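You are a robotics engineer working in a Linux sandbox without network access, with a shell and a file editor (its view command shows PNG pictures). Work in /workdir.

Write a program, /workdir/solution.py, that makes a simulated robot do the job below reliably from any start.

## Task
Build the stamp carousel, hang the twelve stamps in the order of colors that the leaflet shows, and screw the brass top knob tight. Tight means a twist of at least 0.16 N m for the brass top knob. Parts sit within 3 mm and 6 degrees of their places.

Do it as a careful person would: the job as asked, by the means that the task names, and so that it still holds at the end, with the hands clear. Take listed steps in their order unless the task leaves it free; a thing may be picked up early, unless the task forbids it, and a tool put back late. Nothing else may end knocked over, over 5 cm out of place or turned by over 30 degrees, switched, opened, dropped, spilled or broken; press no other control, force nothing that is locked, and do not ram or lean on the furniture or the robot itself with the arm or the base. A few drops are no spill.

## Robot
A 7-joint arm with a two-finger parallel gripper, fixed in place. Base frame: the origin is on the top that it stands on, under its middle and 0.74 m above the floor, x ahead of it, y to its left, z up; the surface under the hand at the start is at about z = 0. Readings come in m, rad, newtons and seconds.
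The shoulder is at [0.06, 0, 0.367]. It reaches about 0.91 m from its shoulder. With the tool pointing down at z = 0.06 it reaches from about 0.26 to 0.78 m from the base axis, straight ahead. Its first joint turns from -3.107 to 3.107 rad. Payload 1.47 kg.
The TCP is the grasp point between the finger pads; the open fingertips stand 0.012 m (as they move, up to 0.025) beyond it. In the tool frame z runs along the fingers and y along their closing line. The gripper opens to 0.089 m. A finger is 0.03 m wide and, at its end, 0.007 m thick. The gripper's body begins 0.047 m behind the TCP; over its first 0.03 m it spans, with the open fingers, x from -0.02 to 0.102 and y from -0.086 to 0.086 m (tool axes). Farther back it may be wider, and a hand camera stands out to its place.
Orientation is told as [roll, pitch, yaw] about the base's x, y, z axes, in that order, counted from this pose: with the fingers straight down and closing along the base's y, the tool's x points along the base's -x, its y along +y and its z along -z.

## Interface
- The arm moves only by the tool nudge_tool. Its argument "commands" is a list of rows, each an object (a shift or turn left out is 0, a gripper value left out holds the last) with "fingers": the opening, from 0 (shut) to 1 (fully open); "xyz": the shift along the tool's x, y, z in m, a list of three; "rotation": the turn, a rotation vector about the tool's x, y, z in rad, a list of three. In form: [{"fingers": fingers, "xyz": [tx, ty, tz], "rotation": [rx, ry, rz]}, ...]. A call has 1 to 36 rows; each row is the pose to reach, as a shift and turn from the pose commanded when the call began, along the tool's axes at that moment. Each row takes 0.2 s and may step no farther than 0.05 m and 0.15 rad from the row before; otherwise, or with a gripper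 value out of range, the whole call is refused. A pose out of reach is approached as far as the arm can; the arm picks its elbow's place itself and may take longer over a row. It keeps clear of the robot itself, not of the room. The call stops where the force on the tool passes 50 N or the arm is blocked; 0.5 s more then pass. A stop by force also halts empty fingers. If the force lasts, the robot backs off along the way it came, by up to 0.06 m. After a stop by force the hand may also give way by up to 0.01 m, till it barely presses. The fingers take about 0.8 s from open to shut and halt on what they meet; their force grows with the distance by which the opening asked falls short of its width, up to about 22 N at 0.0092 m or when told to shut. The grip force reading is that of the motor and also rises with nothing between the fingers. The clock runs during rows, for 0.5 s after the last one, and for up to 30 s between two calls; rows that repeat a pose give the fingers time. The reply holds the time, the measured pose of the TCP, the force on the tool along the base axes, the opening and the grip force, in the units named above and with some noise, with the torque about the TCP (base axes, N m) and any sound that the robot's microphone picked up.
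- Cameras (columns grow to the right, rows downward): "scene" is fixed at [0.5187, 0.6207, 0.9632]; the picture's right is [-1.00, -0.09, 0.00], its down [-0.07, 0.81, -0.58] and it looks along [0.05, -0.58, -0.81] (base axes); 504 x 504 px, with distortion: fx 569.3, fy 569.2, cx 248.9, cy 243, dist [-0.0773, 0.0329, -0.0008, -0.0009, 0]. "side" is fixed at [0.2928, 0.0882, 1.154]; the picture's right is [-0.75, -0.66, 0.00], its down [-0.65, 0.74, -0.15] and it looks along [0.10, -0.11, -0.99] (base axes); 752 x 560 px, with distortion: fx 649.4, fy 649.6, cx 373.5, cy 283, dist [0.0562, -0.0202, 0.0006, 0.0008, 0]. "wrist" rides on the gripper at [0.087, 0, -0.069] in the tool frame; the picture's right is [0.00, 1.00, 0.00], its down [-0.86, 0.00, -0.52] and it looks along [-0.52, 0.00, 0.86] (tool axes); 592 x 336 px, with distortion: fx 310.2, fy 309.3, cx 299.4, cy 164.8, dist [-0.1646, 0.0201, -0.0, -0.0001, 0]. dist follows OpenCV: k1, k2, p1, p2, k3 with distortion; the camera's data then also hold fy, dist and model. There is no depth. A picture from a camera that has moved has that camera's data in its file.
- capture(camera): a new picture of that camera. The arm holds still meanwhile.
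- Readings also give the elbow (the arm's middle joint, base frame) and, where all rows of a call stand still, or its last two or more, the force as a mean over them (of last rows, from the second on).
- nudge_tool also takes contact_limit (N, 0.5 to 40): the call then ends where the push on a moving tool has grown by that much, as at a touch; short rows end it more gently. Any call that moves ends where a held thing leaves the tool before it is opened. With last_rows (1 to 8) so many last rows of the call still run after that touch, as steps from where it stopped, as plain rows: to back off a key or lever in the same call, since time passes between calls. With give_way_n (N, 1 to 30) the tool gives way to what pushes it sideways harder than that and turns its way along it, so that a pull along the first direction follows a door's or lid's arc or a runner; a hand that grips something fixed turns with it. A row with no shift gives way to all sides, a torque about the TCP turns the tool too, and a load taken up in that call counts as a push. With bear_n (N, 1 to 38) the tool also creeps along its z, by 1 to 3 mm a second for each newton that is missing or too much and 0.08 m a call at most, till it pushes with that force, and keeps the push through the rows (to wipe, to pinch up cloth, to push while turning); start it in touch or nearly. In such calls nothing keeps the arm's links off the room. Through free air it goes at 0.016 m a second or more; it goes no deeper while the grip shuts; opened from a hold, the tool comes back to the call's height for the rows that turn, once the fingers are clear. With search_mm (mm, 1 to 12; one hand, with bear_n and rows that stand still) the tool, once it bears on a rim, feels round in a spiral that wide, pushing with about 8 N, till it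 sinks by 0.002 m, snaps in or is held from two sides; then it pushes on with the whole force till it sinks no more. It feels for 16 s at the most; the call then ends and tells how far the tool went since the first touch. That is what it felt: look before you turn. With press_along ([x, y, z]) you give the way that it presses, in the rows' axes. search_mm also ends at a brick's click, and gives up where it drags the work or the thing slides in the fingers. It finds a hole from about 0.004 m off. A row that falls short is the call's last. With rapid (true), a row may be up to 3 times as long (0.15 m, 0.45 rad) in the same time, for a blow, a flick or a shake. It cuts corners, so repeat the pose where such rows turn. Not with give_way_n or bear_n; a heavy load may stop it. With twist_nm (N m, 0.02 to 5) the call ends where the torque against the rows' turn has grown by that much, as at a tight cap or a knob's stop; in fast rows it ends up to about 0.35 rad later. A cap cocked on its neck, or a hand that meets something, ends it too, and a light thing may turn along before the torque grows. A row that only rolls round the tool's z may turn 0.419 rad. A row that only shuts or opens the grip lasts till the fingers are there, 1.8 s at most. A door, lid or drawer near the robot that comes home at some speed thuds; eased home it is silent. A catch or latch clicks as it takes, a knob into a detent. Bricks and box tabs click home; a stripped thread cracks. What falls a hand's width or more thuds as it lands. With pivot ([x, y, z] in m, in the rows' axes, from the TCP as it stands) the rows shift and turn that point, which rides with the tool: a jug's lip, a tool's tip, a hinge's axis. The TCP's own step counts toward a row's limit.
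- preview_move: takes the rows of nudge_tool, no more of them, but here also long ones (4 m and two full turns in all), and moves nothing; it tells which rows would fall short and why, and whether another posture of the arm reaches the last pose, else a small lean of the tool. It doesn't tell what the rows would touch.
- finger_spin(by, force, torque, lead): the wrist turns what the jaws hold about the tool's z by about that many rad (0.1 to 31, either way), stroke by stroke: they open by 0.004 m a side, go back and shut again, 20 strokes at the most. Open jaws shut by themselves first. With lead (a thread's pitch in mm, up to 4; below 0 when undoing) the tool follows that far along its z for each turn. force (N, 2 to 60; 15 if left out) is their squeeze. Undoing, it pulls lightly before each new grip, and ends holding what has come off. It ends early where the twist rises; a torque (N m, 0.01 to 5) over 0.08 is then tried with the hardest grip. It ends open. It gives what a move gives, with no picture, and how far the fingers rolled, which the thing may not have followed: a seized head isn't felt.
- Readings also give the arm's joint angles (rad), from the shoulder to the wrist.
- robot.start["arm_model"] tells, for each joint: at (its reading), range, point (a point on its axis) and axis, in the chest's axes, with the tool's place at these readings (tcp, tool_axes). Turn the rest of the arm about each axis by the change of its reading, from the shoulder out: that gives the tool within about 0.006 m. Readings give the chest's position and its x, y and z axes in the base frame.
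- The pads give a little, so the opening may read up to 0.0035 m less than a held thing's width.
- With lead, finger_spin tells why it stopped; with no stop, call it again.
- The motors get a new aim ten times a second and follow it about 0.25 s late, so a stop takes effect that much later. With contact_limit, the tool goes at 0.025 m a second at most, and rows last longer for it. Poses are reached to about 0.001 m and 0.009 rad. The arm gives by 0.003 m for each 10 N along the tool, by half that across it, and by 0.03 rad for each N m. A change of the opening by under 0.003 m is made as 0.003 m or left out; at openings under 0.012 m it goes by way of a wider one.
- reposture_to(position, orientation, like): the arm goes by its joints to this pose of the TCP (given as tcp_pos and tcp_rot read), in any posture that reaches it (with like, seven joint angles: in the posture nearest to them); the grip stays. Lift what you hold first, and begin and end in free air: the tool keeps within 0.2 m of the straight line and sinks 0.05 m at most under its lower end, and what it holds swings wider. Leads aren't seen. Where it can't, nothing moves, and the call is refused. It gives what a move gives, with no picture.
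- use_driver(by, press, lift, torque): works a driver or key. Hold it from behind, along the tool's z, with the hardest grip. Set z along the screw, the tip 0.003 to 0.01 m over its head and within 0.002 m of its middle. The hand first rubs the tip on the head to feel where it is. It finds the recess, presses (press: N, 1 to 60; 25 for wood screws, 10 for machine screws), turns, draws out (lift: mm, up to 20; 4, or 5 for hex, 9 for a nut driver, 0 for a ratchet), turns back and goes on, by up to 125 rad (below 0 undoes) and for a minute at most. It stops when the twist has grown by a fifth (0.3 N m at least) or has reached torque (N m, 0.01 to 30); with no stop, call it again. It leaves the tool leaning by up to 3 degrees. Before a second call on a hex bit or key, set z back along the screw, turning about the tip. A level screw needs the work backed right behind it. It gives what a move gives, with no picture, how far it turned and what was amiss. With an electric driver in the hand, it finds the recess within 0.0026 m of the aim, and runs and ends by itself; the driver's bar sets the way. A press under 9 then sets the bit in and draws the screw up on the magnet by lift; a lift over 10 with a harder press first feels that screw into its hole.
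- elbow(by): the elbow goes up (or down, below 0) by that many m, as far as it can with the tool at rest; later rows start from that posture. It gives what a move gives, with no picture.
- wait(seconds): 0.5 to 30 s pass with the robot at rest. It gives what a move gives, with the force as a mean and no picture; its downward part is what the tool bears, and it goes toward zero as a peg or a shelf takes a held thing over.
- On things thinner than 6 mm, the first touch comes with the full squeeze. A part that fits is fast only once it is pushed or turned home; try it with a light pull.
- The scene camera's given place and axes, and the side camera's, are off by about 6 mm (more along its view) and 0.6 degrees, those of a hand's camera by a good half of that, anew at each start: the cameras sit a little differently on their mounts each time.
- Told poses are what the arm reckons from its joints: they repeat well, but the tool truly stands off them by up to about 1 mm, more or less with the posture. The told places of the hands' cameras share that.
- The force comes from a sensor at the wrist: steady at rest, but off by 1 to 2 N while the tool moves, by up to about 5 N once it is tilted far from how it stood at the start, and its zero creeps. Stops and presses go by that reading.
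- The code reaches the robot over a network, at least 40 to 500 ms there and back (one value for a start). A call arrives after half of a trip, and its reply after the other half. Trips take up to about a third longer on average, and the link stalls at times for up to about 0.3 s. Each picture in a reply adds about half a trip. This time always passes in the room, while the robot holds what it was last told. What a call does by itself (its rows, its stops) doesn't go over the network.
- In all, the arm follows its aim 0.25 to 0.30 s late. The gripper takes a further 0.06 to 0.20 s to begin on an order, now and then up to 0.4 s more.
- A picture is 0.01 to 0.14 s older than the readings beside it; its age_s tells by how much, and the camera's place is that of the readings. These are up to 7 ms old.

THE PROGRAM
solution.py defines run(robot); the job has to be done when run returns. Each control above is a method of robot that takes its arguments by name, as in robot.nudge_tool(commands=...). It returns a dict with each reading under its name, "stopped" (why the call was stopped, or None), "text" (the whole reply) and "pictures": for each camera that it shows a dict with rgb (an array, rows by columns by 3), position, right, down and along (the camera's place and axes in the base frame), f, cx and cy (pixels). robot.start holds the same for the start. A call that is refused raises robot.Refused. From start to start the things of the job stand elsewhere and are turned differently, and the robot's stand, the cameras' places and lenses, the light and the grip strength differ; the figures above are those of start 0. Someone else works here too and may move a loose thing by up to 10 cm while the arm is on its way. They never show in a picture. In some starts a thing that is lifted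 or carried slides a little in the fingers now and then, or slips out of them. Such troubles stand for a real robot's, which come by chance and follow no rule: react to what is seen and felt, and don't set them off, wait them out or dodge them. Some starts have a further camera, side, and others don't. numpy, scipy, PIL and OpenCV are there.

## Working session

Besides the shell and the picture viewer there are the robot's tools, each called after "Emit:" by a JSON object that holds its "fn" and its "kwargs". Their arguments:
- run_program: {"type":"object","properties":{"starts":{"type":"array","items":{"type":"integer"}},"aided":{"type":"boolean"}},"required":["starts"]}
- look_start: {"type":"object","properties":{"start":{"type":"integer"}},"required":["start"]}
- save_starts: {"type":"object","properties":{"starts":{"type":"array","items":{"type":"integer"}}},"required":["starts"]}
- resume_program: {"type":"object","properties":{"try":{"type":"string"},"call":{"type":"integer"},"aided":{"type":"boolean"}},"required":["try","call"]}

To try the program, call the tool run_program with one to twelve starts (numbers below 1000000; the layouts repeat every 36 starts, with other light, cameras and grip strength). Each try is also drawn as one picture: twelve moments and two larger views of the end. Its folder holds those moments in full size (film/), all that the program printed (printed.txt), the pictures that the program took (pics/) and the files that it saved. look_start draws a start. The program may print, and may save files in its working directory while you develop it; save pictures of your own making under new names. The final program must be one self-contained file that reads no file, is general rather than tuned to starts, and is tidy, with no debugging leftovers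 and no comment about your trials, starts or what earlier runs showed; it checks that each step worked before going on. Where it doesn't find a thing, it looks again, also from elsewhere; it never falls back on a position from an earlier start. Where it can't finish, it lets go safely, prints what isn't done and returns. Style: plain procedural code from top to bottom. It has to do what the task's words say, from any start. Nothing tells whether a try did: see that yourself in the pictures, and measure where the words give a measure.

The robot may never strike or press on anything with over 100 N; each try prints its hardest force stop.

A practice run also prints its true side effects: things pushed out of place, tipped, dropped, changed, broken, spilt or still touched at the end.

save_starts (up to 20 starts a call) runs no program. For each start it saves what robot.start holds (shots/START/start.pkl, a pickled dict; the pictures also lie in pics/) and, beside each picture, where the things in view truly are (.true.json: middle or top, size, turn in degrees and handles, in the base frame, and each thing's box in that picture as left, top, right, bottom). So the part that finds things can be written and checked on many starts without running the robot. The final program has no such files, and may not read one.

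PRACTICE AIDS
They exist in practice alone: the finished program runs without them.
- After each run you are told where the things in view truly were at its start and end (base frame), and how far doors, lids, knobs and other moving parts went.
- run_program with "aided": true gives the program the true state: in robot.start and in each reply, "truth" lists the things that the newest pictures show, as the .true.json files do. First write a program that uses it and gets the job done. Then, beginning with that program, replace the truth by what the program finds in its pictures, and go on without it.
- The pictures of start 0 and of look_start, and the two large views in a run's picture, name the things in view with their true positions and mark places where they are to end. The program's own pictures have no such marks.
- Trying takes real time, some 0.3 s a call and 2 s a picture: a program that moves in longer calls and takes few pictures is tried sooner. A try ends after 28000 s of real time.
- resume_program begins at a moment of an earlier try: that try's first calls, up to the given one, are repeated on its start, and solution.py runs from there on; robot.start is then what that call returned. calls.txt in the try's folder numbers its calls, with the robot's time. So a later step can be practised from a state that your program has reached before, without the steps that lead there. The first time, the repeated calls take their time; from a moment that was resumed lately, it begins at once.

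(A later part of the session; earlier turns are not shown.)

```bash
cd /workdir; cat src/g_looking.py src/i_run.py dev/dbg.py
```

```text
# ---------------------------------------------------------------- looking round

def look_at(robot, target, yaw, slant=0.5, distance=0.31):
    """Takes a picture of a place, looking as nearly towards the yaw as there is room for; None if there is none."""
    held = holding()
    # A held rack hides the middle of the picture, so the place is then seen past its side.
    sides = (-0.85, 0.85) if held is not None and held['kind'] in RACKS else (0,)
    plans = [{'cost': abs(change) + 8 * farther + abs(flatter), 'opening': FULL_OPENING,
              'poses': [aimed(target + side * (distance + farther) * heading(yaw + change + np.pi / 2), yaw + change, slant + flatter, distance + farther)]}
             for change in np.arange(-12, 12) * np.pi / 12 for farther in (0, 0.05, 0.12) for flatter in (0, 0.25, 0.5) for side in sides]
    for plan in plans:
        plan['cost'] += 0.5 * np.linalg.norm(plan['poses'][0][0] - state['p'])
    plan = best_plan(plans, obstacles(), held)
    if plan is None:
        return None
    travel(robot, *plan['poses'][0], FULL_OPENING if held is None else None)
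    return look(robot)


def look_twice(robot, target, rolls=(-1.1, -2.5), **options):
    """Pictures of a place from two sides."""
    rolls = sorted(rolls, key=lambda roll: abs(roll - here_in_arm()[3]))
    views = [look_at(robot, target, azimuth(target) + roll, **options) for roll in rolls]
    return [view for view in views if view is not None]


def arrange():
    """Puts what is on the carousel where the stand and the racks' turns say that it is."""
    for thing in things_at('stand'):
        thing['p'] = state['stand']['p'] * (1, 1, 0) + thing['seat'] * UP
    for stamp in things_at('rack'):
        stamp.update(p=hanging_place(stamp['rack'], slot_angle(stamp)), R=np.eye(3))


def slot_angle(stamp):
    return yaw_of(stamp['rack']) + stamp['slot'] * pitch_of(stamp['rack']['kind'])


def hanging_place(rack, angle):
    return rack['p'] + RACKS[rack['kind']][3] * heading(angle) + (DISC - HEAD_UNDERSIDE) * UP


def carried():
    return [in_world(held) for held in things_at('hand')]


def carousel():
    """The stand with all that is on it, as one body."""
    return together(state['stand'], things_at('stand', 'rack'))


def find_stand(robot, attempt):
    """Looks for the stand round its last place, farther with each attempt; tells whether it is found."""
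    stand = state['stand']
    stand['where'] = 'lost'
    views = look_twice(robot, stand['p'] + 0.08 * UP, (-0.1 - attempt, -1.5 - attempt), distance=0.33)
    turns = np.arange(-np.pi, np.pi, np.pi / 24) if things_at('rack') else np.arange(-3, 3) * np.pi / 24 if things_at('stand') else (0.0,)
    found = candidates(views, carousel(), 0.08 + 0.04 * attempt, 0.006, 4, turns, others=carried())
    fit(views, found, FLAT_TURNING, carried(), reaches=(6, 4, 3, 2, 1.5))
    best = max(found, key=lambda thing: thing['match'])
    if best['match'] > 0.45:
        for thing in things_at('stand'):
            thing['R'] = best['R'] @ stand['R'].T @ thing['R']
        stand.update(p=best['p'], where='table')
        arrange()
    return stand['where'] == 'table'


def measure_rod(robot, views=None):
    """Takes the stand's place from two near pictures of its rod, and gives them; finds the stand first if it has gone."""
    stand = state['stand']
    for attempt in range(4):
        if (attempt > 0 or stand['where'] == 'lost') and not find_stand(robot, attempt):
            continue
        if attempt > 0 or views is None:
            views = look_twice(robot, stand['p'] + 0.17 * UP, distance=0.23)
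        found = settle(views, carousel(), carried(), 0.008)
        if found['match'] > 0.45:
            stand['p'] = found['p']
            arrange()
            fit(views, [stand], FLAT, things_at('stand', 'rack') + carried(), reaches=(3, 2, 1.5, 1.5))
            state['rod seen'] = found['match'], stand['match'], stand['p'] - found['p'], stand['p']
            arrange()
            return views
    raise Trouble("the stand can't be found")


def has_stayed(view):
    """Whether a view shows the stand where it is believed to be."""
    found = settle([view], carousel(), carried(), 0.003)
    state['stand seen'] = found['match'], found['p'] - state['stand']['p']
    return found['match'] > 0.4 and np.linalg.norm(found['p'] - state['stand']['p']) < 0.003


def likely_stands(views, place, span):
    """Places within the arm's working range where the views seem to show the stand, best first."""
    found = candidates(views, make_thing('stand', place), span, 0.008, 8)
    return [stand for stand in found if 0.22 < radius_of(stand['p']) < 0.68] or found


def look_round(robot):
    """Finds the stand and the leaflet, and gives four pictures, all round, from over the stand."""
    pictures = robot.start['pictures']
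    views = [fixed_view(pictures[name]) for name in pictures if name != 'wrist']
    views.append(hand_view(pictures['wrist'], state['told'], state['mount'], state['reply']['gripper_width']))
    line(robot, [*state['p'][:2], HIGHEST_HAND])
    place = likely_stands(views, [0.35, 0, 0], 0.55)[0]['p']
    for attempt in range(4):
        views = []
        for roll in np.radians([-45, -135, -225, -315])[::(-1) ** attempt]:
            travel(robot, place + HIGHEST_HAND * UP, posture(azimuth(place) + roll, 0.17 + 0.05 * attempt), FULL_OPENING)
            views.append(look(robot))
        stand = likely_stands(views[1:], place, 0.4)[0]
        calibrate(views[1:], [stand])
        if is_seen(stand):
            place = stand['p']
            state['leaflet'] = find_leaflet(views, place)
            if state['leaflet'] is not None:
                state['stand'] = dict(stand, where='table')
                return views
        state['mount'].update(state['told'])
    raise Trouble("the stand and the leaflet can't be found")


STOCK = {'large rack': 1, 'small rack': 1, 'dish': 1, 'stamp': 12, 'long sleeve': 2, 'knob': 1, 'short sleeve': 1}


def take_stock(views, kinds):
    """Notes all loose parts of these kinds that the views show."""
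    state['things'] = []
    for kind in kinds:
        found = discover(views, kind, state['stand']['p'], 0.55, STOCK[kind], in_sight())
        state['things'] += [dict(thing, name=kind, where='table') for thing in found if is_on_the_table(thing)]


def is_on_the_table(thing):
    """Whether a thing is neither behind the leaflet nor in the robot's foot, where only a false likeness can be."""
    x, y, _ = (middle_of(thing) - state['leaflet']['p']) @ state['leaflet']['R']
    return y < (0 if abs(x) < 0.2 else 0.17) and radius_of(thing['p']) > 0.11


def survey(robot):
    """Finds all parts, and where the hand camera truly sits."""
    wide = look_round(robot)
    take_stock(wide, ('large rack', 'small rack', 'dish', 'stamp'))
    groups = [[thing['p'] for thing in state['things'] if (thing['kind'] == 'stamp') == stamps] for stamps in (False, True)]
    near = []
    for group, rolls in zip(groups, ((-5.5, -1.1), (-1.5, -2.8))):
        if group:
            near += look_twice(robot, np.mean(group, 0), rolls)
    rod = measure_rod(robot)
    calibrate(wide + near + rod, [state['stand']] + [thing for thing in state['things'] if thing['kind'] != 'dish'])
    state['mount']['slack'] = 6
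    fit(rod, [state['stand']], FLAT)
    fit(wide + near + rod, [state['leaflet']], FLAT_TURNING)
    take_stock(wide + near, STOCK)
    for thing in state['things']:
        if thing['kind'] == 'stamp':
            thing['colour'] = head_colour(near + rod, thing)
    state['things'] = [thing for thing in state['things'] if thing.get('colour', 0) is not None]
    for kind, count in STOCK.items():
        for _ in range(count - sum(thing['kind'] == kind for thing in state['things'])):
            state['things'].append(dict(make_thing(kind, state['stand']['p']), name=kind, where='lost'))
            hunt(robot, state['things'][-1])


def read_leaflet(robot):
    """Gives each stamp the rack and the slot that the leaflet's drawing from above shows for its colour."""
    leaflet = state['leaflet']
    stamps = [thing for thing in state['things'] if thing['kind'] == 'stamp']
    heads = np.array([stamp['colour'] for stamp in stamps])
    for aside, distance in ((-0.9, 0.25), (-0.5, 0.3), (-1.2, 0.28)):
        view = look_at(robot, on_sheet(leaflet, *np.array(PLAN_PLACE)), yaw_of(leaflet) + np.pi / 2 + aside, 0.62, distance)
        picture = None if view is None else plan_picture(view, leaflet)
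        if picture is not None:
            dots = plan_colours(picture)
            gaps = colour_gaps(dots - dots.mean(0), heads - heads.mean(0))
            places, order = linear_sum_assignment(gaps ** 2)
            if gaps[places, order].max() < 0.45:
                for place, k in zip(places, order):
                    rack = part('large rack' if place < 8 else 'small rack')
                    stamps[k].update(rack=rack, slot=place % 8, name=f"stamp for slot {place % 8 + 1} of the {rack['name']}")
                return
    raise Trouble("the order of the colours can't be read")


def part(kind):
    return next(thing for thing in state['things'] if thing['kind'] == kind and (kind in RACKS or thing['where'] != 'stand'))


def recognise(views, found, wanted):
    """The part that a newly found thing is: the wanted one, unless it is a stamp more like another that has gone."""
    colour = head_colour(views, found) if found['kind'] == 'stamp' else None
    if colour is None:
        return wanted
    if 'colour' not in wanted:
        wanted['colour'] = colour
    gone = [thing for thing in things_at('lost', 'table') if 'colour' in thing
            and (thing['where'] == 'lost' or not is_seen(settle(views, thing, in_sight())))]
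    return gone[np.argmin(colour_gaps([colour], [thing['colour'] for thing in gone]))]


def hunt(robot, thing):
    """Looks for a part that isn't where it was, standing or fallen: first there, then farther and farther round."""
    thing['where'] = 'lost'
    last = middle_of(thing) * (1, 1, 0)
    rings = [(0, 1), (0.2, 6), (0.42, 10)]
    for place in [last + radius * heading(2 * np.pi * k / count) for radius, count in rings for k in range(count)]:
        if not is_on_the_table(make_thing('knob', place)) or radius_of(place) > 0.9:
            continue
        views = look_twice(robot, place, distance=0.34)
        for guess in [guess for view in views for guess in discover([view], thing['kind'], place, 0.2, 2, in_sight(), fallen=True)]:
            if not is_on_the_table(guess):
                continue
            close = look_twice(robot, middle_of(guess), distance=0.24)
            for found in discover(close, thing['kind'], middle_of(guess), 0.04, 1, in_sight(), fallen=True):
                recognise(close, found, thing).update(p=found['p'], R=found['R'], where='table')
            if thing['where'] == 'table':
                return
    raise Trouble(f"the {thing['name']} can't be found")


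# ---------------------------------------------------------------- the job

def persist(step, robot, *arguments):
    """Carries out a step, starting it anew when something goes wrong on the way."""
    for attempt in range(6):
        try:
            return step(robot, *arguments)
        except (Trouble, robot.Refused) as trouble:
            if attempt == 5:
                raise
            print(f'Trying again: {trouble}.')
            if holding() is None and state['reply']['gripper_width'] < 0.02:
                set_fingers(robot, 0.034)
                line(robot, state['p'] - 0.04 * state['R'][:, 2], step=0.01)


def get_ready(robot):
    survey(robot)
    read_leaflet(robot)


def add(robot, kind, seat):
    """Puts the next part of a kind on the rod."""
    thing = max((t for t in things_at('table', 'lost') if t['kind'] == kind), key=lambda t: radius_of(t['p']))
    thing['seat'] = seat
    persist(screw_on if kind == 'knob' else mount, robot, thing)


def let_go(robot):
    """Leaves the hand empty and clear of the work."""
    try:
        if holding() is not None:
            put_down(robot)
    except (Trouble, robot.Refused):
        if holding() is not None:
            line(robot, state['p'] - held_height() * UP, step=0.005, contact_limit=3)
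            release(robot, 'lost')
    line(robot, [*state['p'][:2], HIGHEST_HAND], contact_limit=10)


def run(robot):
    start_up(robot)
    try:
        persist(get_ready, robot)
        add(robot, 'long sleeve', 0.022)
        add(robot, 'large rack', 0.072)
        fill_rack(robot, part('large rack'))
        add(robot, 'long sleeve', 0.092)
        add(robot, 'small rack', 0.142)
        fill_rack(robot, part('small rack'))
        add(robot, 'short sleeve', 0.162)
        add(robot, 'dish', 0.188)
        add(robot, 'knob', 0.2235)
        print('Done.')
    except (Trouble, robot.Refused) as trouble:
        missing = sorted({thing['kind'] for thing in things_at('table', 'lost', 'hand')})
        print(f"Not done: {trouble}. The knob isn't tight; not in place: {', '.join(missing) or 'nothing else known'}.")
        let_go(robot)

# ---- debugging wrapper (development only)
import pickle as _pk, time as _time, traceback as _tb, builtins as _bi
np.set_printoptions(precision=4,suppress=True,linewidth=220)
_log=open('log.txt','w',buffering=1); _depth=[0]
def L(*a): _bi.print(*a,file=_log)
def print(*a): L('PRINT',*a); _bi.print('t%.0f'%state['reply']['time'],*a)
def _short(a):
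    if isinstance(a,dict) and 'kind' in a: return '%s@%s'%(a.get('name',a['kind']),np.round(a['p'],4))
    if isinstance(a,dict) and 'poses' in a: return str({k:round(float(v),3) for k,v in a.items() if k not in('poses','thing')})
    if isinstance(a,(float,np.floating)): return '%.4f'%a
    if isinstance(a,(str,int,bool)): return str(a)
    if isinstance(a,np.ndarray) and a.size<=3: return str(a)
    return ''
def _trace(name):
    f=globals()[name]
    def g(*a,**k):
        L('>'*(_depth[0]+1),name,*[s for s in map(_short,a) if s]); _depth[0]+=1; old=state.get('tag'); state['tag']=name
        try: r=f(*a,**k)
        finally: _depth[0]-=1; state['tag']=old
        notes=[(key,state.pop(key)) for key in list(state) if key.endswith(' seen') or key=='in hand']
        if notes or _short(r): L('<'*(_depth[0]+1),name,_short(r),*['%s: %s'%(k,' '.join(map(_short,v))) for k,v in notes])
        if name in('survey','read_leaflet'): L(*[_short(t)+' m%.2f'%t.get('match',0) for t in state['things']+[state['stand'],state['leaflet']]]); L('mount',state['mount']['p']-state['told']['p'],Rotation.from_matrix(state['told']['R'].T@state['mount']['R']).as_rotvec())
        return r
    globals()[name]=g
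for _n in 'survey look_round measure_rod read_leaflet hunt plan_grasp pick lift release check_slide put_down thread lower_to_seat see_rack insert_stamp take_hung_stamp inspect_slot seat_stamp is_on_its_seat has_stayed find_stand screw_on see_knob restore_posture let_go'.split()+globals().get('_MORE',[]):
    if _n in globals(): _trace(_n)
def _plain(t): return {k:v for k,v in t.items() if k!='rack'}
_CAP=globals().get('_CAP',260)
def _held_truth(r):
    h=holding(); T=r.get('truth')
    if h is None or not T: return ''
    m=middle_of(in_world(h)); t=min(T,key=lambda t:np.linalg.norm(t['centre']-m)); d=t['centre']-m
    return 'true-held %s world %s tool %s %s'%(t['name'],d,state['R'].T@d,{k:v for k,v in t.items() if k not in('name','centre','box')}) if np.linalg.norm(d)<0.03 else ''
class Spy:
    def __init__(s,r): s.r=r; s.start=r.start; s.Refused=r.Refused; s.n=0; s.k=0; s.truth=r.start.get('truth')
    def __getattr__(s,name):
        f=getattr(s.r,name)
        def g(**kw):
            try: r=f(**kw)
            except s.Refused as e: L('   REFUSED',name,e); raise
            s.n+=1
            if name=='capture':
                for c,p in r['pictures'].items():
                    p=dict(p); p['w']=state['reply']['gripper_width']; p['truth']=r.get('truth'); p['tag']=state.get('tag',''); p['n']=s.n; p['mount']=dict(state.get('mount',{})); p['told']=state.get('told'); p['camera']=c
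                    p['things']=[_plain(t) for t in state['things']]; p['stand']=state['stand']; p['leaflet']=state['leaflet']; p['rgb']=cv2.imencode('.png',p['rgb'])[1]
                    s.k+=1; _pk.dump(p,open('v%03d.pkl'%s.k,'wb')); L('   [%d] picture v%03d %s'%(s.n,s.k,c),_held_truth(r))
                    if s.k>_CAP: raise RuntimeError('picture cap')
            else:
                ex=[l[:150] for l in r['text'].split('\n') if l.split(':')[0] not in ('time','tcp_pos','tcp_rot','contact_force','moment','gripper_width','gripper_force','joint angles','elbow','chest position','chest axes',"joints allow a turn about the tool's z of",'mean force')]
                ex=[l.replace('the force on the tool changed by as much as was asked; the commanded pose now lies on the row\'s line, as far along as the tool got','touch') for l in ex]
                L('   [%d] %s%s t%.0f'%(s.n,name[:5],len(kw.get('commands',[])),r['time']),r['tcp_pos'],np.round(r['tcp_rot'],2).tolist(),'F',r['contact_force'],'w',r['gripper_width'],'q',np.round(r['joint angles'],1).tolist(),*ex)
                if 'heard' in r['text']: _bi.print('t%.0f'%r['time'],[l for l in ex if 'heard' in l])
            return r
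        return g
_run=run
def run(robot):
    try: _run(Spy(robot))
    except Exception: L(_tb.format_exc()); _bi.print(_tb.format_exc()[-500:])
```

```bash
cd /workdir; sed -n 1,290p src/h_handling.py
```

```text
# ---------------------------------------------------------------- picking up and putting down

# The tool frame turned so that its x-y plane is the plane of the finger pads.
PAD_FRAME = turn([np.pi / 2, 0, 0])


def lean_of(held):
    """The lean of the hand at which a held part is upright."""
    return np.arctan2(-held['R'][0, 2], -held['R'][2, 2])


def carrying_pose(held, place, yaw):
    """The tool pose at which a held part stands upright at a place."""
    R = posture(yaw, lean_of(held))
    return place - R @ held['p'], R


def in_tool(thing, p, R):
    """A part as the fingers hold it when they shut at a tool pose: they centre it between them."""
    own_p, own_R = R.T @ (thing['p'] - p), R.T @ thing['R']
    square_up = np.cross(own_R[:, 2], own_R[:, 2] * (1, 0, 1))
    return dict(thing, p=own_p * (1, 0, 1), R=turn(square_up) @ own_R)


def grasp_pose(thing, yaw, lean):
    """The tool pose at which the fingers take a part as deeply as they may."""
    width, _, lowest, _ = GRIPS[thing['kind']]
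    R = posture(yaw, lean)
    if is_upright(thing):
        across = 0.0 if thing['kind'] == 'long sleeve' else 0.013 * lean
        grip = thing['p'] + lowest * thing['R'][:, 2]
    else:
        across = np.clip(0.015 * lean, -0.012, 0.012)
        grip = thing['p'] + (0.045 if thing['kind'] == 'stamp' else 0.55 * HEIGHTS[thing['kind']]) * thing['R'][:, 2]
        grip[2] = max(grip[2] - width / 2, 0) + 0.002
    return grip + (0.015 - abs(across)) * abs(np.sin(lean)) * UP - R @ (across, 0, fingertip(width)), R


def suits(held, spare=0.0):
    """Whether a part can go to its place as it is held, with so much lean to spare."""
    lean = lean_of(held)
    if abs(lean) > 0.9 - spare:
        return False
    p, R = carrying_pose(held, held.get('seat', 0) * UP, 0)
    width, _, lowest, _ = GRIPS[held['kind']]
    fingertips = hand_corners(p, R, hand_blocks(width)[:2])[:, 2].min() - held.get('seat', 0)
    if held['kind'] == 'stamp':
        return spare - 0.05 < lean < 0.55 - spare and HEAD_UNDERSIDE + 0.0005 < fingertips < 0.05
    return fingertips > min(lowest, 0.004) - 0.002 and room(p, R, width, SURFACES['stand']) > 0.003


def end_for_end(sleeve):
    return dict(sleeve, p=sleeve['p'] + HEIGHTS[sleeve['kind']] * sleeve['R'][:, 2], R=sleeve['R'] * (1, -1, -1))


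def grasps(thing):
    """Ways to take a part; those cost least that suit its place, then those that let it be stood up."""
    _, opening, _, best_lean = GRIPS[thing['kind']]
    if is_upright(thing):
        yaws = azimuth(thing['p']) - np.arange(0.3, 5.6, 0.15)
        leans = best_lean + np.arange(-0.65, 0.66, 0.05)
    else:
        yaws = np.arctan2(thing['R'][1, 2], thing['R'][0, 2]) + np.array([0, np.pi])[:, None] + np.array([-0.15, 0, 0.15])
        leans = np.arange(-0.95, 0.9, 0.1)
    plans = []
    for lean in leans[np.abs(leans) < 0.96]:
        for k, yaw in enumerate(np.ravel(yaws)):
            p, R = grasp_pose(thing, yaw, lean)
            if k == 0 or not is_upright(thing):
                held = in_tool(thing, p, R)
                unfit = 2 * abs(lean_of(held) - best_lean) + 6 * (not suits(held, 0.08)) + 6 * (abs(lean_of(held)) > 0.95)
            plans.append({'cost': unfit + 0.3 * abs(wrap(yaw - azimuth(p) + 1.6)), 'yaw': yaw, 'lean': lean, 'opening': opening,
                          'thing': thing, 'poses': [(p - back * R[:, 2], R) for back in (0, 0.035, 0.075)]})
    return plans


def plan_grasp(thing, refused):
    """The best way to take a part, but for those near the refused ones."""
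    plans = grasps(thing) + (grasps(end_for_end(thing)) if 'sleeve' in thing['kind'] and not is_upright(thing) else [])
    plan = best_plan([plan for plan in plans if all(abs(wrap(plan['yaw'] - other['yaw'])) + abs(plan['lean'] - other['lean']) > 0.2
                                                    for other in refused)], obstacles(but=[thing]))
    if plan is None:
        raise Trouble(f"there is no room to take the {thing['name']}")
    thing.update(plan['thing'])
    return plan


def is_itself(view, found, thing):
    """Whether a part found at a thing's place is that thing."""
    if not is_seen(found):
        return False
    colour = head_colour([view], found) if thing['kind'] == 'stamp' else None
    return colour is None or colour_gaps([colour], [thing['colour']])[0, 0] < 0.45


def grip(robot, thing, p, R):
    """Shuts the fingers on a part at a tool pose; tells whether they hold it."""
    width, opening, _, _ = GRIPS[thing['kind']]
    line(robot, p, R, step=0.005, contact_limit=4)
    if np.linalg.norm(state['p'] - p) < 0.004 and abs(set_fingers(robot, 0) - width) < 0.004:
        thing.update(in_tool(thing, state['p'], state['R']), where='hand')
        return True
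    set_fingers(robot, opening)
    line(robot, state['p'] - 0.06 * R[:, 2])
    return False


def pick(robot, thing):
    """Picks a part up from the table, wherever it is by now."""
    refused = []
    for _ in range(6):
        if thing['where'] == 'lost':
            hunt(robot, thing)
        plan = plan_grasp(thing, refused)
        travel(robot, *plan['poses'][-1], plan['opening'])
        view = look(robot)
        found = settle([view], thing, in_sight(), 0.012)
        if not is_itself(view, found, thing):
            thing['where'] = 'lost'
            continue
        if np.linalg.norm(found['p'] - thing['p']) > 0.004 or not is_upright(thing):
            thing['p'] = found['p']
        state['part seen'] = found['match'], view['tool_R'].T @ (found['p'] - thing['p'])
        thing['R'] = found['R']
        if grip(robot, thing, *grasp_pose(thing, plan['yaw'], plan['lean'])):
            if thing['kind'] != 'long sleeve' and is_upright(in_world(thing)):
                state['vacated'].append(in_world(thing))
            check_slide(look(robot))
            lift(robot)
            return
        refused.append(plan)
    raise Trouble(f"the {thing['name']} can't be picked up")


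def lift(robot):
    """Lifts what is held off the table; next to the robot's own plate, the hand draws back as it rises."""
    p, R = state['p'], state['R']
    if min(room(p + rise * UP, R, state['reply']['gripper_width'], ROBOT_PLATE, holding()) for rise in (0.02, 0.04, 0.07)) < 0.01:
        line(robot, p + 0.004 * UP - 0.02 * R[:, 2], step=0.004, contact_limit=12)
        line(robot, state['p'] + 0.02 * UP + 0.025 * heading(np.arctan2(-R[1, 2], -R[0, 2])), step=0.008, contact_limit=12)
    follow(robot, straight((state['p'], R), (state['p'] + 0.014 * UP, R), 0.007)
           + straight((state['p'] + 0.014 * UP, R), (state['p'] + 0.065 * UP, R), 0.02))


def release(robot, where):
    """Opens the fingers and draws them back along their length."""
    held = holding()
    held.update(in_world(held), where=where)
    set_fingers(robot, GRIPS[held['kind']][0] + 0.011)
    follow(robot, straight((state['p'], state['R']), (state['p'] - 0.02 * state['R'][:, 2], state['R']), 0.008)
           + straight((state['p'] - 0.02 * state['R'][:, 2], state['R']), (state['p'] - 0.06 * state['R'][:, 2], state['R']), 0.02))


def check_slide(view):
    """Notes how the held part sits in the fingers, if it has clearly slid."""
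    held = holding()
    pads = dict(view, tool_p=np.zeros(3), tool_R=PAD_FRAME)
    told = dict(held, p=PAD_FRAME @ held['p'], R=PAD_FRAME @ held['R'])
    guess = dict(told)
    fit([pads], [guess], np.array([0.0003, 0.0003, 0.001, 0, 0, 0.003]), reaches=(4, 3, 2, 1.5))
    trials = candidates([pads], guess, 0.014, 0.002, 3, np.arange(-0.6, 0.61, 0.06))
    fit([pads], trials, np.array([0.002, 0.002, 0.001, 0, 0, 0.05]))
    best = max(trials, key=lambda trial: trial['match'])
    ray = middle_of(held) - state['mount']['p']
    ray /= np.linalg.norm(ray)
    d = PAD_FRAME.T @ (middle_of(best) - middle_of(told))
    state['in hand'] = guess['match'], best['match'], 1000 * np.array([d @ np.cross([0, 1, 0], ray), d @ ray]).round(4), wrap(yaw_of(best) - yaw_of(told))
    if not suits(held) and False:
        raise Trouble(f"the {held['name']} has slid in the fingers")


def resting_pose(held, spot, yaw, lean):
    """The tool pose at which a held part touches the table, its middle over a spot."""
    R = posture(yaw, lean)
    return spot - (R @ middle_of(held)) * (1, 1, 0) - (cloud([held]) @ R[2]).min() * UP, R


def put_down(robot):
    """Stands the held part on a free spot, or else lays it there so that it can be taken more handily."""
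    held, points = holding(), obstacles()
    spots = [thing['p'] * (1, 1, 0) + TRAY_FLOOR * UP for thing in state['vacated'] if RADII[thing['kind']] >= RADII[held['kind']]]
    spots += [state['stand']['p'] * (1, 1, 0) + (0.14 + RADII[held['kind']]) * heading(yaw_of(state['leaflet']) - np.pi / 2 + aside) for aside in (-0.3, 0, 0.3)]
    upright, plans = lean_of(held), []
    for spot in spots:
        gap = np.linalg.norm((points - spot)[:, :2], axis=1).min() - RADII[held['kind']]
        for roll in np.arange(0.4, 5.6, 0.3) if gap > 0.02 else ():
            yaw = azimuth(spot) - roll
            for lean in (upright, upright - np.sign(upright) * np.pi / 2):
                p, R = resting_pose(held, spot, yaw, lean)
                poses = [(p, R), (p + 0.03 * UP, R), (p - 0.06 * R[:, 2], R)]
                if lean != upright:
                    poses.append((p, posture(yaw + np.pi * (upright < 0), -0.9)))
                if abs(lean) < 1.05:
                    plans.append({'cost': 0.1 / min(gap, 0.1) + 3 * abs(radius_of(spot) - 0.45) + 0.3 * abs(roll - 1.6) + 8 * (lean != upright),
                                  'opening': GRIPS[held['kind']][1], 'poses': poses})
    plan = best_plan(plans, points)
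    if plan is None:
        raise Trouble(f"there is no room to put the {held['name']} down")
    p, R = plan['poses'][0]
    travel(robot, p + 0.03 * UP, R)
    line(robot, p - 0.012 * UP, R, step=0.004, contact_limit=2.5)
    height = p[2] + R[2] @ held['p']
    release(robot, 'table')
    held['p'][2] = height


def fetch(robot, thing):
    """Gets a part into the fingers in a way that suits its place, putting it down for a new grip if need be."""
    for _ in range(4):
        if thing['where'] != 'hand':
            pick(robot, thing)
        if suits(thing):
            return
        put_down(robot)
    raise Trouble(f"the {thing['name']} can't be gripped as its place needs")


# ---------------------------------------------------------------- threading parts onto the rod

def on_rod(held, height, yaw):
    return carrying_pose(held, state['stand']['p'] * (1, 1, 0) + height * UP, yaw)


def held_height():
    return in_world(holding())['p'][2]


def threading_yaw(held):
    plans = []
    for roll in np.arange(0.4, 5.6, 0.2):
        yaw = azimuth(state['stand']['p']) - roll
        p, R = on_rod(held, held['seat'], yaw)
        plans.append({'cost': 0.5 * abs(roll - 1.4), 'yaw': yaw, 'opening': GRIPS[held['kind']][0] + 0.011,
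                      'poses': [(p, R), (p - 0.06 * R[:, 2], R), on_rod(held, ROD_TOP + 0.03, yaw)]})
    plan = best_plan(plans, obstacles(but=things_at('stand') + [state['stand']]))
    if plan is None:
        raise Trouble(f"there is no room to put the {held['name']} on the rod")
    return plan['yaw']


def steer(robot, p, R):
    """Goes to a pose, more closely than one move does."""
    for _ in range(3):
        line(robot, p, R, step=0.01)
        if np.linalg.norm((state['p'] - p)[:2]) < 0.0007:
            return


def lower_to_seat(robot, seat):
    """Lowers the held part along the rod, easing it on where it binds; tells whether it came to rest."""
    unloaded, seated, stuck = np.array(state['reply']['contact_force']), min(seat + 0.004, ROD_TOP - 0.0043), False
    for _ in range(8):
        if line(robot, state['p'] - (held_height() - seat + 0.006) * UP, step=0.005, contact_limit=4):
            return False
        before = held_height()
        if before < seated:
            break
        search = {'search_mm': 4} if stuck or before > ROD_TOP - 0.008 else {}
        note(robot.nudge_tool(commands=[{}] * (1 if search else 25), bear_n=6, press_along=[float(v) for v in -state['R'][2]], **search))
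        check_grip()
        stuck = held_height() > before - 0.002
        if (stuck and search) or held_height() < seated:
            break
        push = (np.array(note(robot.wait(seconds=0.5))['contact_force']) - unloaded) * (1, 1, 0)
        line(robot, state['p'] + np.clip(0.0003 * push, -0.0012, 0.0012))
    return True


def thread(robot, thing):
    """Slides a part down the rod to its seat, and keeps hold of it."""
    fetch(robot, thing)
    stand = state['stand']
    view = look_at(robot, stand['p'] + 0.11 * UP, azimuth(stand['p']) - 1.4, 1.0, 0.27)
    if view is None or not has_stayed(view):
        view = measure_rod(robot)[-1]
    check_slide(view)
    yaw = threading_yaw(thing)
    travel(robot, *on_rod(thing, ROD_TOP + 0.02, yaw))
    steer(robot, *on_rod(thing, ROD_TOP + 0.01, yaw))
    rests = lower_to_seat(robot, thing['seat'])
    aside = np.linalg.norm((in_world(thing)['p'] - stand['p'])[:2])
    state['seat seen'] = held_height() - thing['seat'], aside
    if not rests or not thing['seat'] - 0.005 < held_height() < min(thing['seat'] + 0.015, ROD_TOP - 0.0015) or aside > 0.009:
        line(robot, state['p'] + (ROD_TOP + 0.03 - held_height()) * UP, step=0.005, contact_limit=15)
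        put_down(robot)
        measure_rod(robot)
        raise Trouble(f"the {thing['name']} didn't go down to its seat")
```

```bash
cd /workdir; sed -n 291,540p src/h_handling.py; cat dev/ed.py dev/lg.sh dev/v.py dev/t15.py dev/show.py
```

```text
def is_by_the_rod(thing, distance):
    return np.linalg.norm((thing['p'] - state['stand']['p'])[:2]) < distance


def is_on_its_seat(robot, thing):
    """Whether a part that left the fingers by the rod is on its seat; if so, that is noted."""
    if thing['where'] != 'lost' or not is_by_the_rod(thing, 0.02):
        return False
    seated = make_thing(thing['kind'], state['stand']['p'] * (1, 1, 0) + thing['seat'] * UP)
    for rolls in ((-1.1, -2.5), (-0.4, -1.8)):
        views = look_twice(robot, state['stand']['p'] + 0.17 * UP, rolls, distance=0.23)
        found = settle(views, seated, things_at('stand', 'rack'), 0.008)
        state['on seat seen'] = found['match'], found['p'] - seated['p']
        if is_seen(found):
            thing.update(where='stand', R=found['R'])
            arrange()
            measure_rod(robot, views)
            return True
    return False


def mount(robot, thing):
    """Puts a part on the rod and lets go of it, unless it has slid there by itself."""
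    if thing['where'] == 'stand' or is_on_its_seat(robot, thing):
        return
    thread(robot, thing)
    release(robot, 'lost')
    if not is_on_its_seat(robot, thing):
        raise Trouble(f"the {thing['name']} isn't on its seat")


# ---------------------------------------------------------------- hanging the stamps

def hanging_pose(held, rack, angle, out=0.0, up=0.0):
    """The tool pose at which a held stamp is at its place in a slot at an angle, or so far outside and above it."""
    return carrying_pose(held, hanging_place(rack, angle) + out * heading(angle) + up * UP, angle + np.pi)


def hanging_side(rack, angles, sweep):
    """The best of the angles round the rod for the hand to work at and then swing clockwise by the sweep; None if none will do."""
    stamp = make_thing('stamp', np.zeros(3))
    held = in_tool(stamp, *grasp_pose(stamp, 0, GRIPS['stamp'][3]))
    plans = [{'cost': abs(wrap(angle + np.pi - azimuth(rack['p']) + 0.9)), 'angle': angle, 'opening': 0.035,
              'poses': [hanging_pose(held, rack, angle, 0.037)] + [hanging_pose(held, rack, angle - swing) for swing in np.linspace(0, sweep, 3)]}
             for angle in angles]
    plan = best_plan(plans, obstacles(but=things_at('stand', 'rack') + [state['stand']]))
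    return None if plan is None else plan['angle']


def stamps_of(rack):
    return [thing for thing in state['things'] if thing.get('rack') is rack]


def see_turn(view, rack):
    """Notes how a view shows a rack to be turned, by its slots and its stamps' colours; tells whether it shows it on the rod."""
    count, pitch = RACKS[rack['kind']][0], pitch_of(rack['kind'])
    hung = [stamp for stamp in stamps_of(rack) if stamp['where'] == 'rack']
    others = [thing for thing in in_sight() if thing is not rack and not any(thing is stamp for stamp in hung)] + carried()
    found = settle([view], together(rack, hung), others, 0.006)
    state[rack['kind'] + ' seen'] = found['match'], found['p'] - rack['p'], yaw_of(found), wrap(yaw_of(found) - yaw_of(rack))
    if found['match'] < 0.45 or np.linalg.norm(found['p'] - rack['p']) > 0.003:
        return False
    unlike = np.zeros(count)
    for k in range(count):
        colour = head_colour([view], make_thing('stamp', hanging_place(rack, yaw_of(found) + k * pitch)))
        for stamp in hung:
            unlike[k - stamp['slot']] += 0.3 if colour is None else min(colour_gaps([colour], [stamp['colour']])[0, 0], 0.6)
    state[rack['kind'] + ' colours seen'] = len(hung), unlike[0], unlike[1:].min()
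    unlike[0] -= 0.3
    rack['R'] = turn(UP * (yaw_of(found) + np.argmin(unlike) * pitch))
    arrange()
    return True


def see_rack(robot, rack, angle):
    """Looks down on a rack from one side, notes how the racks are turned, and gives the picture."""
    for attempt in range(3):
        view = look_at(robot, rack['p'] + 0.03 * heading(angle), angle + np.pi + 0.4 * attempt, 0.7, 0.28)
        if view is not None and see_turn(view, rack):
            if rack['kind'] == 'small rack':
                see_turn(view, part('large rack'))
            return view
        measure_rod(robot)
    raise Trouble(f"the {rack['name']} can't be made out on the rod")


def inspect_slot(robot, stamp, side):
    """Looks whether and how well a stamp hangs in its slot, and notes where it is."""
    rack = stamp['rack']
    view = see_rack(robot, rack, side + wrap(slot_angle(stamp) - side) / 2)
    others = [thing for thing in in_sight() if thing is not stamp and thing is not rack]
    place = hanging_place(rack, slot_angle(stamp))
    heads = [settle([view], make_thing('head', place + out * heading(slot_angle(stamp))), others, 0.005) for out in (0, 0.011)]
    head = max(heads, key=lambda head: head['match'])
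    state['head seen'] = head['match'], turn(-UP * slot_angle(stamp)) @ (head['p'] - place), -1.0 if head_colour([view], head) is None else colour_gaps([head_colour([view], head)], [stamp['colour']])[0, 0]
    stamp.update(p=head['p'], R=head['R'], where='rack' if is_seen(head) else 'lost',
                 checked=is_seen(head) and np.linalg.norm(head['p'] - place) < 0.002)


def insert_stamp(robot, stamp, side):
    """Fetches a stamp and slides its neck into its slot from outside."""
    rack = stamp['rack']
    fetch(robot, stamp)
    check_slide(see_rack(robot, rack, side + wrap(slot_angle(stamp) - side) / 2))
    if stamp_at_hand([stamp], side) is None:
        raise Trouble(f"the {rack['name']} has been turned")
    outside, inside = [hanging_pose(stamp, rack, slot_angle(stamp), out, 0.01) for out in (0.037, 0)]
    travel(robot, *outside)
    line(robot, *inside, step=0.004, contact_limit=3)
    if np.linalg.norm(state['p'] - inside[0]) > 0.006:
        line(robot, *outside, step=0.005)
        put_down(robot)
        raise Trouble(f"the {stamp['name']} didn't go into its slot")


def take_hung_stamp(robot, stamp):
    p, R = grasp_pose(stamp, slot_angle(stamp) + np.pi, GRIPS['stamp'][3])
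    travel(robot, p - 0.05 * R[:, 2], R, GRIPS['stamp'][1])
    if not grip(robot, stamp, p, R):
        raise Trouble(f"the {stamp['name']} can't be gripped in its slot")


def angle_round_rod(place):
    return np.arctan2(*(place - state['stand']['p'])[1::-1])


def seat_stamp(robot, stamp, end):
    """Turns the rack by the held stamp, whose neck is in its slot, to an end angle, and lets the stamp down."""
    rack, start = stamp['rack'], slot_angle(stamp)
    try:
        follow(robot, straight((state['p'], state['R']), hanging_pose(stamp, rack, start, 0, 0.008), 0.004)
               + spaced(lambda s: hanging_pose(stamp, rack, start + s * wrap(end - start), 0, 0.008), 0.005), contact_limit=8)
        line(robot, *hanging_pose(stamp, rack, angle_round_rod(in_world(stamp)['p']), 0, -0.003), step=0.003, contact_limit=2.5)
        release(robot, 'rack')
    finally:
        rack['R'] = turn(UP * (angle_round_rod((stamp if holding() is None else in_world(stamp))['p']) - stamp['slot'] * pitch_of(rack['kind'])))
        stamp['checked'] = False
        arrange()


def stamp_at_hand(stamps, side):
    """Of these stamps, the one whose slot is nearest to a side and has room for the hand; None if there is none."""
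    for stamp in sorted(stamps, key=lambda stamp: abs(wrap(slot_angle(stamp) - side))):
        if abs(wrap(slot_angle(stamp) - side)) < 1.3 and hanging_side(stamp['rack'], [slot_angle(stamp)], 0) is not None:
            return stamp
    return None


def waiting_stamps(rack):
    return [stamp for stamp in stamps_of(rack) if not stamp.get('checked')]


def misalignment(rack):
    """How far a rack is turned from where the leaflet shows it over the large rack."""
    return wrap(yaw_of(rack) - yaw_of(part('large rack')))


def end_angle(stamp, side):
    """Where to leave a slot: so that the next one comes to the working side, or at last as the leaflet shows it."""
    rack, pitch = stamp['rack'], pitch_of(stamp['rack']['kind'])
    aligned = slot_angle(stamp) - misalignment(rack)
    if all(other is stamp for other in waiting_stamps(rack)):
        if abs(misalignment(rack)) < 0.3 or abs(wrap(aligned - side + pitch / 2)) < pitch / 2 + 0.25:
            return aligned
    return side - pitch


def working_side(rack):
    side = hanging_side(rack, np.arange(0, 2 * np.pi, 0.1), pitch_of(rack['kind']))
    if side is None:
        raise Trouble(f"there is no room to hang stamps on the {rack['name']}")
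    return side


def serve_slot(robot, rack):
    """Hangs the stamp of the slot at hand, or takes hold of it if it hangs there, and turns the rack on by it."""
    side = working_side(rack)
    stamp = stamp_at_hand(waiting_stamps(rack), side) or stamp_at_hand(stamps_of(rack), side)
    if stamp is None:
        raise Trouble(f"no slot of the {rack['name']} can be reached")
    if holding() is not None and holding() is not stamp:
        put_down(robot)
    if stamp['where'] == 'rack' or (stamp['where'] == 'lost' and is_by_the_rod(stamp, 0.11)):
        inspect_slot(robot, stamp, side)
    if stamp['where'] == 'rack':
        take_hung_stamp(robot, stamp)
    else:
        insert_stamp(robot, stamp, side)
    seat_stamp(robot, stamp, end_angle(stamp, side))
    inspect_slot(robot, stamp, side)


def number_slots(robot, rack):
    """Counts an empty rack's slots so that, filled in turn, it ends lined up with the large rack."""
    count, pitch, side = RACKS[rack['kind']][0], pitch_of(rack['kind']), working_side(rack)
    see_rack(robot, rack, side)
    last = np.argmin(np.abs(wrap(yaw_of(part('large rack')) + np.arange(count) * pitch - side + pitch / 2)))
    first = stamp_at_hand(stamps_of(rack), side)
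    if first is not None:
        rack['R'] = turn(UP * (slot_angle(first) - (last + 1) * pitch))


def fill_rack(robot, rack):
    """Hangs a rack's stamps one after the other from the same side, turning the rack on by a slot each time."""
    persist(number_slots, robot, rack)
    for _ in range(4 * RACKS[rack['kind']][0]):
        persist(serve_slot, robot, rack)
        if not waiting_stamps(rack) and abs(misalignment(rack)) < 0.045:
            return
    raise Trouble(f"the stamps don't hang on the {rack['name']} as they should")


# ---------------------------------------------------------------- the knob

TIGHT_KNOB = 0.2163


def see_knob(robot, knob):
    """Notes how high the knob sits on the rod, or that it isn't there."""
    views = look_twice(robot, state['stand']['p'] + 0.21 * UP, slant=0.9, distance=0.22)
    trials = [make_thing('knob', state['stand']['p'] * (1, 1, 0) + height * UP) for height in np.linspace(TIGHT_KNOB, knob['seat'], 4)]
    fit(views, trials, np.array([0.003, 0.003, 0.003, 0, 0, 0]))
    found = max(trials, key=lambda trial: trial['match'])
    state['knob seen'] = found['match'], found['p'] - state['stand']['p']
    knob.update(p=found['p'], R=found['R'], where='stand' if is_seen(found) else 'lost')


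def screw_on(robot, knob):
    """Sets the knob on the rod and turns it down till it is tight."""
    if knob['where'] == 'lost' and is_by_the_rod(knob, 0.02):
        see_knob(robot, knob)
    if knob['where'] == 'stand':
        p, R = grasp_pose(knob, azimuth(knob['p']) - 1.4, 0)
        travel(robot, p + 0.03 * UP, R, GRIPS['knob'][1])
        steer(robot, p, R)
    else:
        thread(robot, knob)
        knob.update(in_world(knob), where='stand')
        if np.linalg.norm((state['p'] - knob['p'])[:2]) > 0.001 or state['R'][2, 2] > -0.9995:
            set_fingers(robot, 0.042)
            steer(robot, *grasp_pose(make_thing('knob', knob['p']), np.arctan2(state['R'][1, 1], state['R'][0, 1]) - np.pi / 2, 0))
    for _ in range(4):
        if note(robot.finger_spin(by=15, force=15, torque=0.24, lead=1.25))['stopped']:
            break
    tight = 'torque' in str(state['reply']['stopped'])
    line(robot, state['p'] + 0.05 * UP)
    see_knob(robot, knob)
    if not tight or knob['where'] != 'stand' or knob['p'][2] > TIGHT_KNOB + 0.003:
        raise Trouble("the knob didn't come tight")
def sub(f,a,b,n=1):
    f='/workdir/'+f; s=open(f).read(); assert s.count(a)==n,(f,a[:60],s.count(a)); open(f,'w').write(s.replace(a,b))
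def cut(f,a,b,new):
    f='/workdir/'+f; s=open(f).read(); i=s.index(a); j=s.index(b,i+1) if b else len(s); open(f,'w').write(s[:i]+new+s[j:])
#!/bin/bash
# lg.sh run pattern before after [nth]
f=/workdir/runs/$1/log.txt; n=$(grep -n -- "$2" $f | sed -n "${5:-1}p" | cut -d: -f1)
sed -n "$((n>$3 ? n-$3 : 1)),$((n+$4))p" $f | sed -e "s/the commanded pose is now the measured one//; s/stamp for slot /st/g; s/ of the \(.\)[a-z]* rack/\1/g; s/  */ /g" | cut -c1-${W:-230}
import sys,pickle,glob; sys.path.insert(0,'/workdir')
import tools as TL
for f in sorted(glob.glob('/workdir/src/*.py')): exec(compile(open(f).read(),f,'exec'))
np.set_printoptions(precision=4,suppress=True,linewidth=200)
R0=np.diag([-1.,1,-1])
def loadv(f):
    p=pickle.load(open(f,'rb'))
    if p['rgb'].ndim<3: p['rgb']=cv2.imdecode(p['rgb'],1)
    return p
def mount_of(s):
    d=TL.load(s); o,A=told_camera(d['pictures']['wrist']); R=Rotation.from_euler('xyz',d['tcp_rot']).as_matrix()@R0
    return dict(p=R.T@(o-d['tcp_pos']),R=R.T@A,slack=10)
def view_of(pic,told,mount,w=None):
    if isinstance(pic,str): pic=loadv(pic)
    v=hand_view(pic,told,mount,pic.get('w',0.0888) if w is None else w); v['pic']=pic; return v
def views_of(run,ids,mount=None):
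    d='/workdir/runs/'+run; out=[]
    for i in ids:
        p=loadv(f'{d}/v{i:03d}.pkl'); out.append(view_of(p,p['told'],mount or p['mount']))
    return out
def overlay(view,things,k=3,others=(),box=None,gain=1.0):
    im=cv2.resize(np.clip(view['rgb']*gain,0,255).astype(np.uint8),None,fx=k,fy=k,interpolation=cv2.INTER_CUBIC)
    e=cv2.morphologyEx(cv2.resize(view['free'].astype(np.uint8),None,fx=k,fy=k,interpolation=cv2.INTER_NEAREST),cv2.MORPH_GRADIENT,np.ones((2,2),np.uint8))>0
    im[e]=(0,255,255)
    allp=[]
    for t in things:
        pts,n=outline(view,t,others); px=project(view,pts); ok=is_free(view,px); px=px[ok]; allp.append(px)
        for u in px: cv2.circle(im,tuple(np.round((u+.5)*k-.5).astype(int)),0 if k<3 else 1,(0,255,0),-1)
    if box=='auto':
        a=np.vstack(allp); 
        if len(a)==0: return im[:10,:10]
        lo=np.maximum(a.min(0)-12,0); hi=a.max(0)+12; box=(*lo.astype(int),*hi.astype(int))
    if box is not None: im=im[box[1]*k:box[3]*k,box[0]*k:box[2]*k]
    return im
XY=np.array([.02,.02,0,0,0,0]); XYA=np.array([.02,.02,0,0,0,.2]); MF=np.array([.003,.003,.004,.006,.006,.006])
KIND={'carousel stand':'stand','large stamp rack':'large rack','small stamp rack':'small rack'}
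def truth_of(views):
    out=[]
    for v in views:
        for t in v['pic'].get('truth') or []:
            if not any(o['name']==t['name'] and np.allclose(o['centre'],t['centre'],atol=3e-3) for o in out): out.append(t)
    return out
def nearest_true(T,p):
    d=[np.linalg.norm((np.array(t['centre'])-p)[:2]) for t in T]; k=int(np.argmin(d)); return T[k]['name'],d[k]
SET=[0,1,2,4,5,8,11,12,13,18,20,34]
def survey_set(s,run='011'):
    p=pickle.load(open(f'runs/{run}_start{s}/v001.pkl','rb')); m=dict(p['mount'])
    vs=[view_of(f'runs/{run}_start{s}/v{i:03d}.pkl',p['told'],m) for i in range(1,12)]
    return vs,truth_of(vs),m
def true_things(T):
    out=[]
    for t in T:
        k=KIND.get(t['name'],'stamp' if t['name'].endswith('stamp') else t['name']); c=t['centre']
        out.append(dict(make_thing(k,[c[0],c[1],0 if k=='stand' else .004]),name=t['name']))
    return out
import os; os.chdir("/workdir"); from v import *
import time
def restore(v):
    p=v['pic']; state.update(things=p['things'],stand=p['stand'],leaflet=p['leaflet'],told=p['told'],mount=p['mount'],p=v['tool_p'],R=v['tool_R'],vacated=[])
    for t in p['things']:
        if 'slot' in t: t['rack']=part('large rack' if 'large' in t['name'] else 'small rack')
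if __name__=='__main__':
    vs=views_of('013_start10',(66,67)); restore(vs[0]); t0=time.time()
    f=settle(vs,carousel(),carried(),0.008); print(f['match'],f['p']-state['stand']['p'],time.time()-t0)
    vs=views_of('013_start10',(68,69)); t0=time.time(); state['stand']['p']+=(0.05,0.03,0); arrange()
    found=candidates(vs,carousel(),0.12,0.006,4,np.arange(-np.pi,np.pi,np.pi/24)); fit(vs,found,FLAT_TURNING,reaches=(6,4,3,2,1.5)); print([(f['p'],f['match'],wrap(yaw_of(f)-yaw_of(state['stand']))) for f in found],time.time()-t0)
    v=views_of('013_start0',(62,))[0]; restore(v); rack=part('small rack'); t0=time.time()
    hung=[s for s in things_at('rack') if s['rack'] is rack]; others=[t for t in in_sight() if t is not rack and not any(t is s for s in hung)]+carried()
    f=settle([v],together(rack,hung),others,0.006); print(f['match'],f['p']-rack['p'],yaw_of(f),yaw_of(rack),time.time()-t0)
    v=views_of('013_start1',(20,))[0]; restore(v); s=[t for t in state['things'] if t['kind']=='long sleeve' and not is_upright(t)][0]
    pl=plan_grasp(s,[]); print({k:x for k,x in pl.items() if k!='poses'})
    for lean in (-0.95,-0.85,-0.75,-0.65):
        h=in_tool(s,*grasp_pose(s,-1.23,lean)); p,R=carrying_pose(h,0.022*UP,0); print(lean,lean_of(h),suits(h),p,hand_corners(p,R,hand_blocks(0.02)[:2])[:,2].min(),room(p,R,0.02,SURFACES['stand']), room(*grasp_pose(s,-1.38,lean),0.038,obstacles([s])))
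import sys; sys.path.insert(0,'/workdir')
from tools import *
run=glob.glob('runs/%s'%sys.argv[1])[0]; ims=[]
ids=[]
for a in sys.argv[2].split(','):
    ids+= list(range(int(a.split('-')[0]),int(a.split('-')[1])+1)) if '-' in a else [int(a)]
k=float(sys.argv[4]) if len(sys.argv)>4 else 1
for i in ids:
    p=pickle.load(open(f'{run}/v{i:03d}.pkl','rb')); p['rgb']=p['rgb'] if p['rgb'].ndim==3 else cv2.imdecode(p['rgb'],1); im=cv2.resize(p['rgb'],None,fx=k,fy=k,interpolation=cv2.INTER_AREA if k<1 else cv2.INTER_CUBIC); cv2.putText(im,f"{i} {p['tag']}",(5,15),0,.5,(0,255,0)); ims.append(im)
save('a.png',grid(ims,int(sys.argv[3]) if len(sys.argv)>3 else 3))
```

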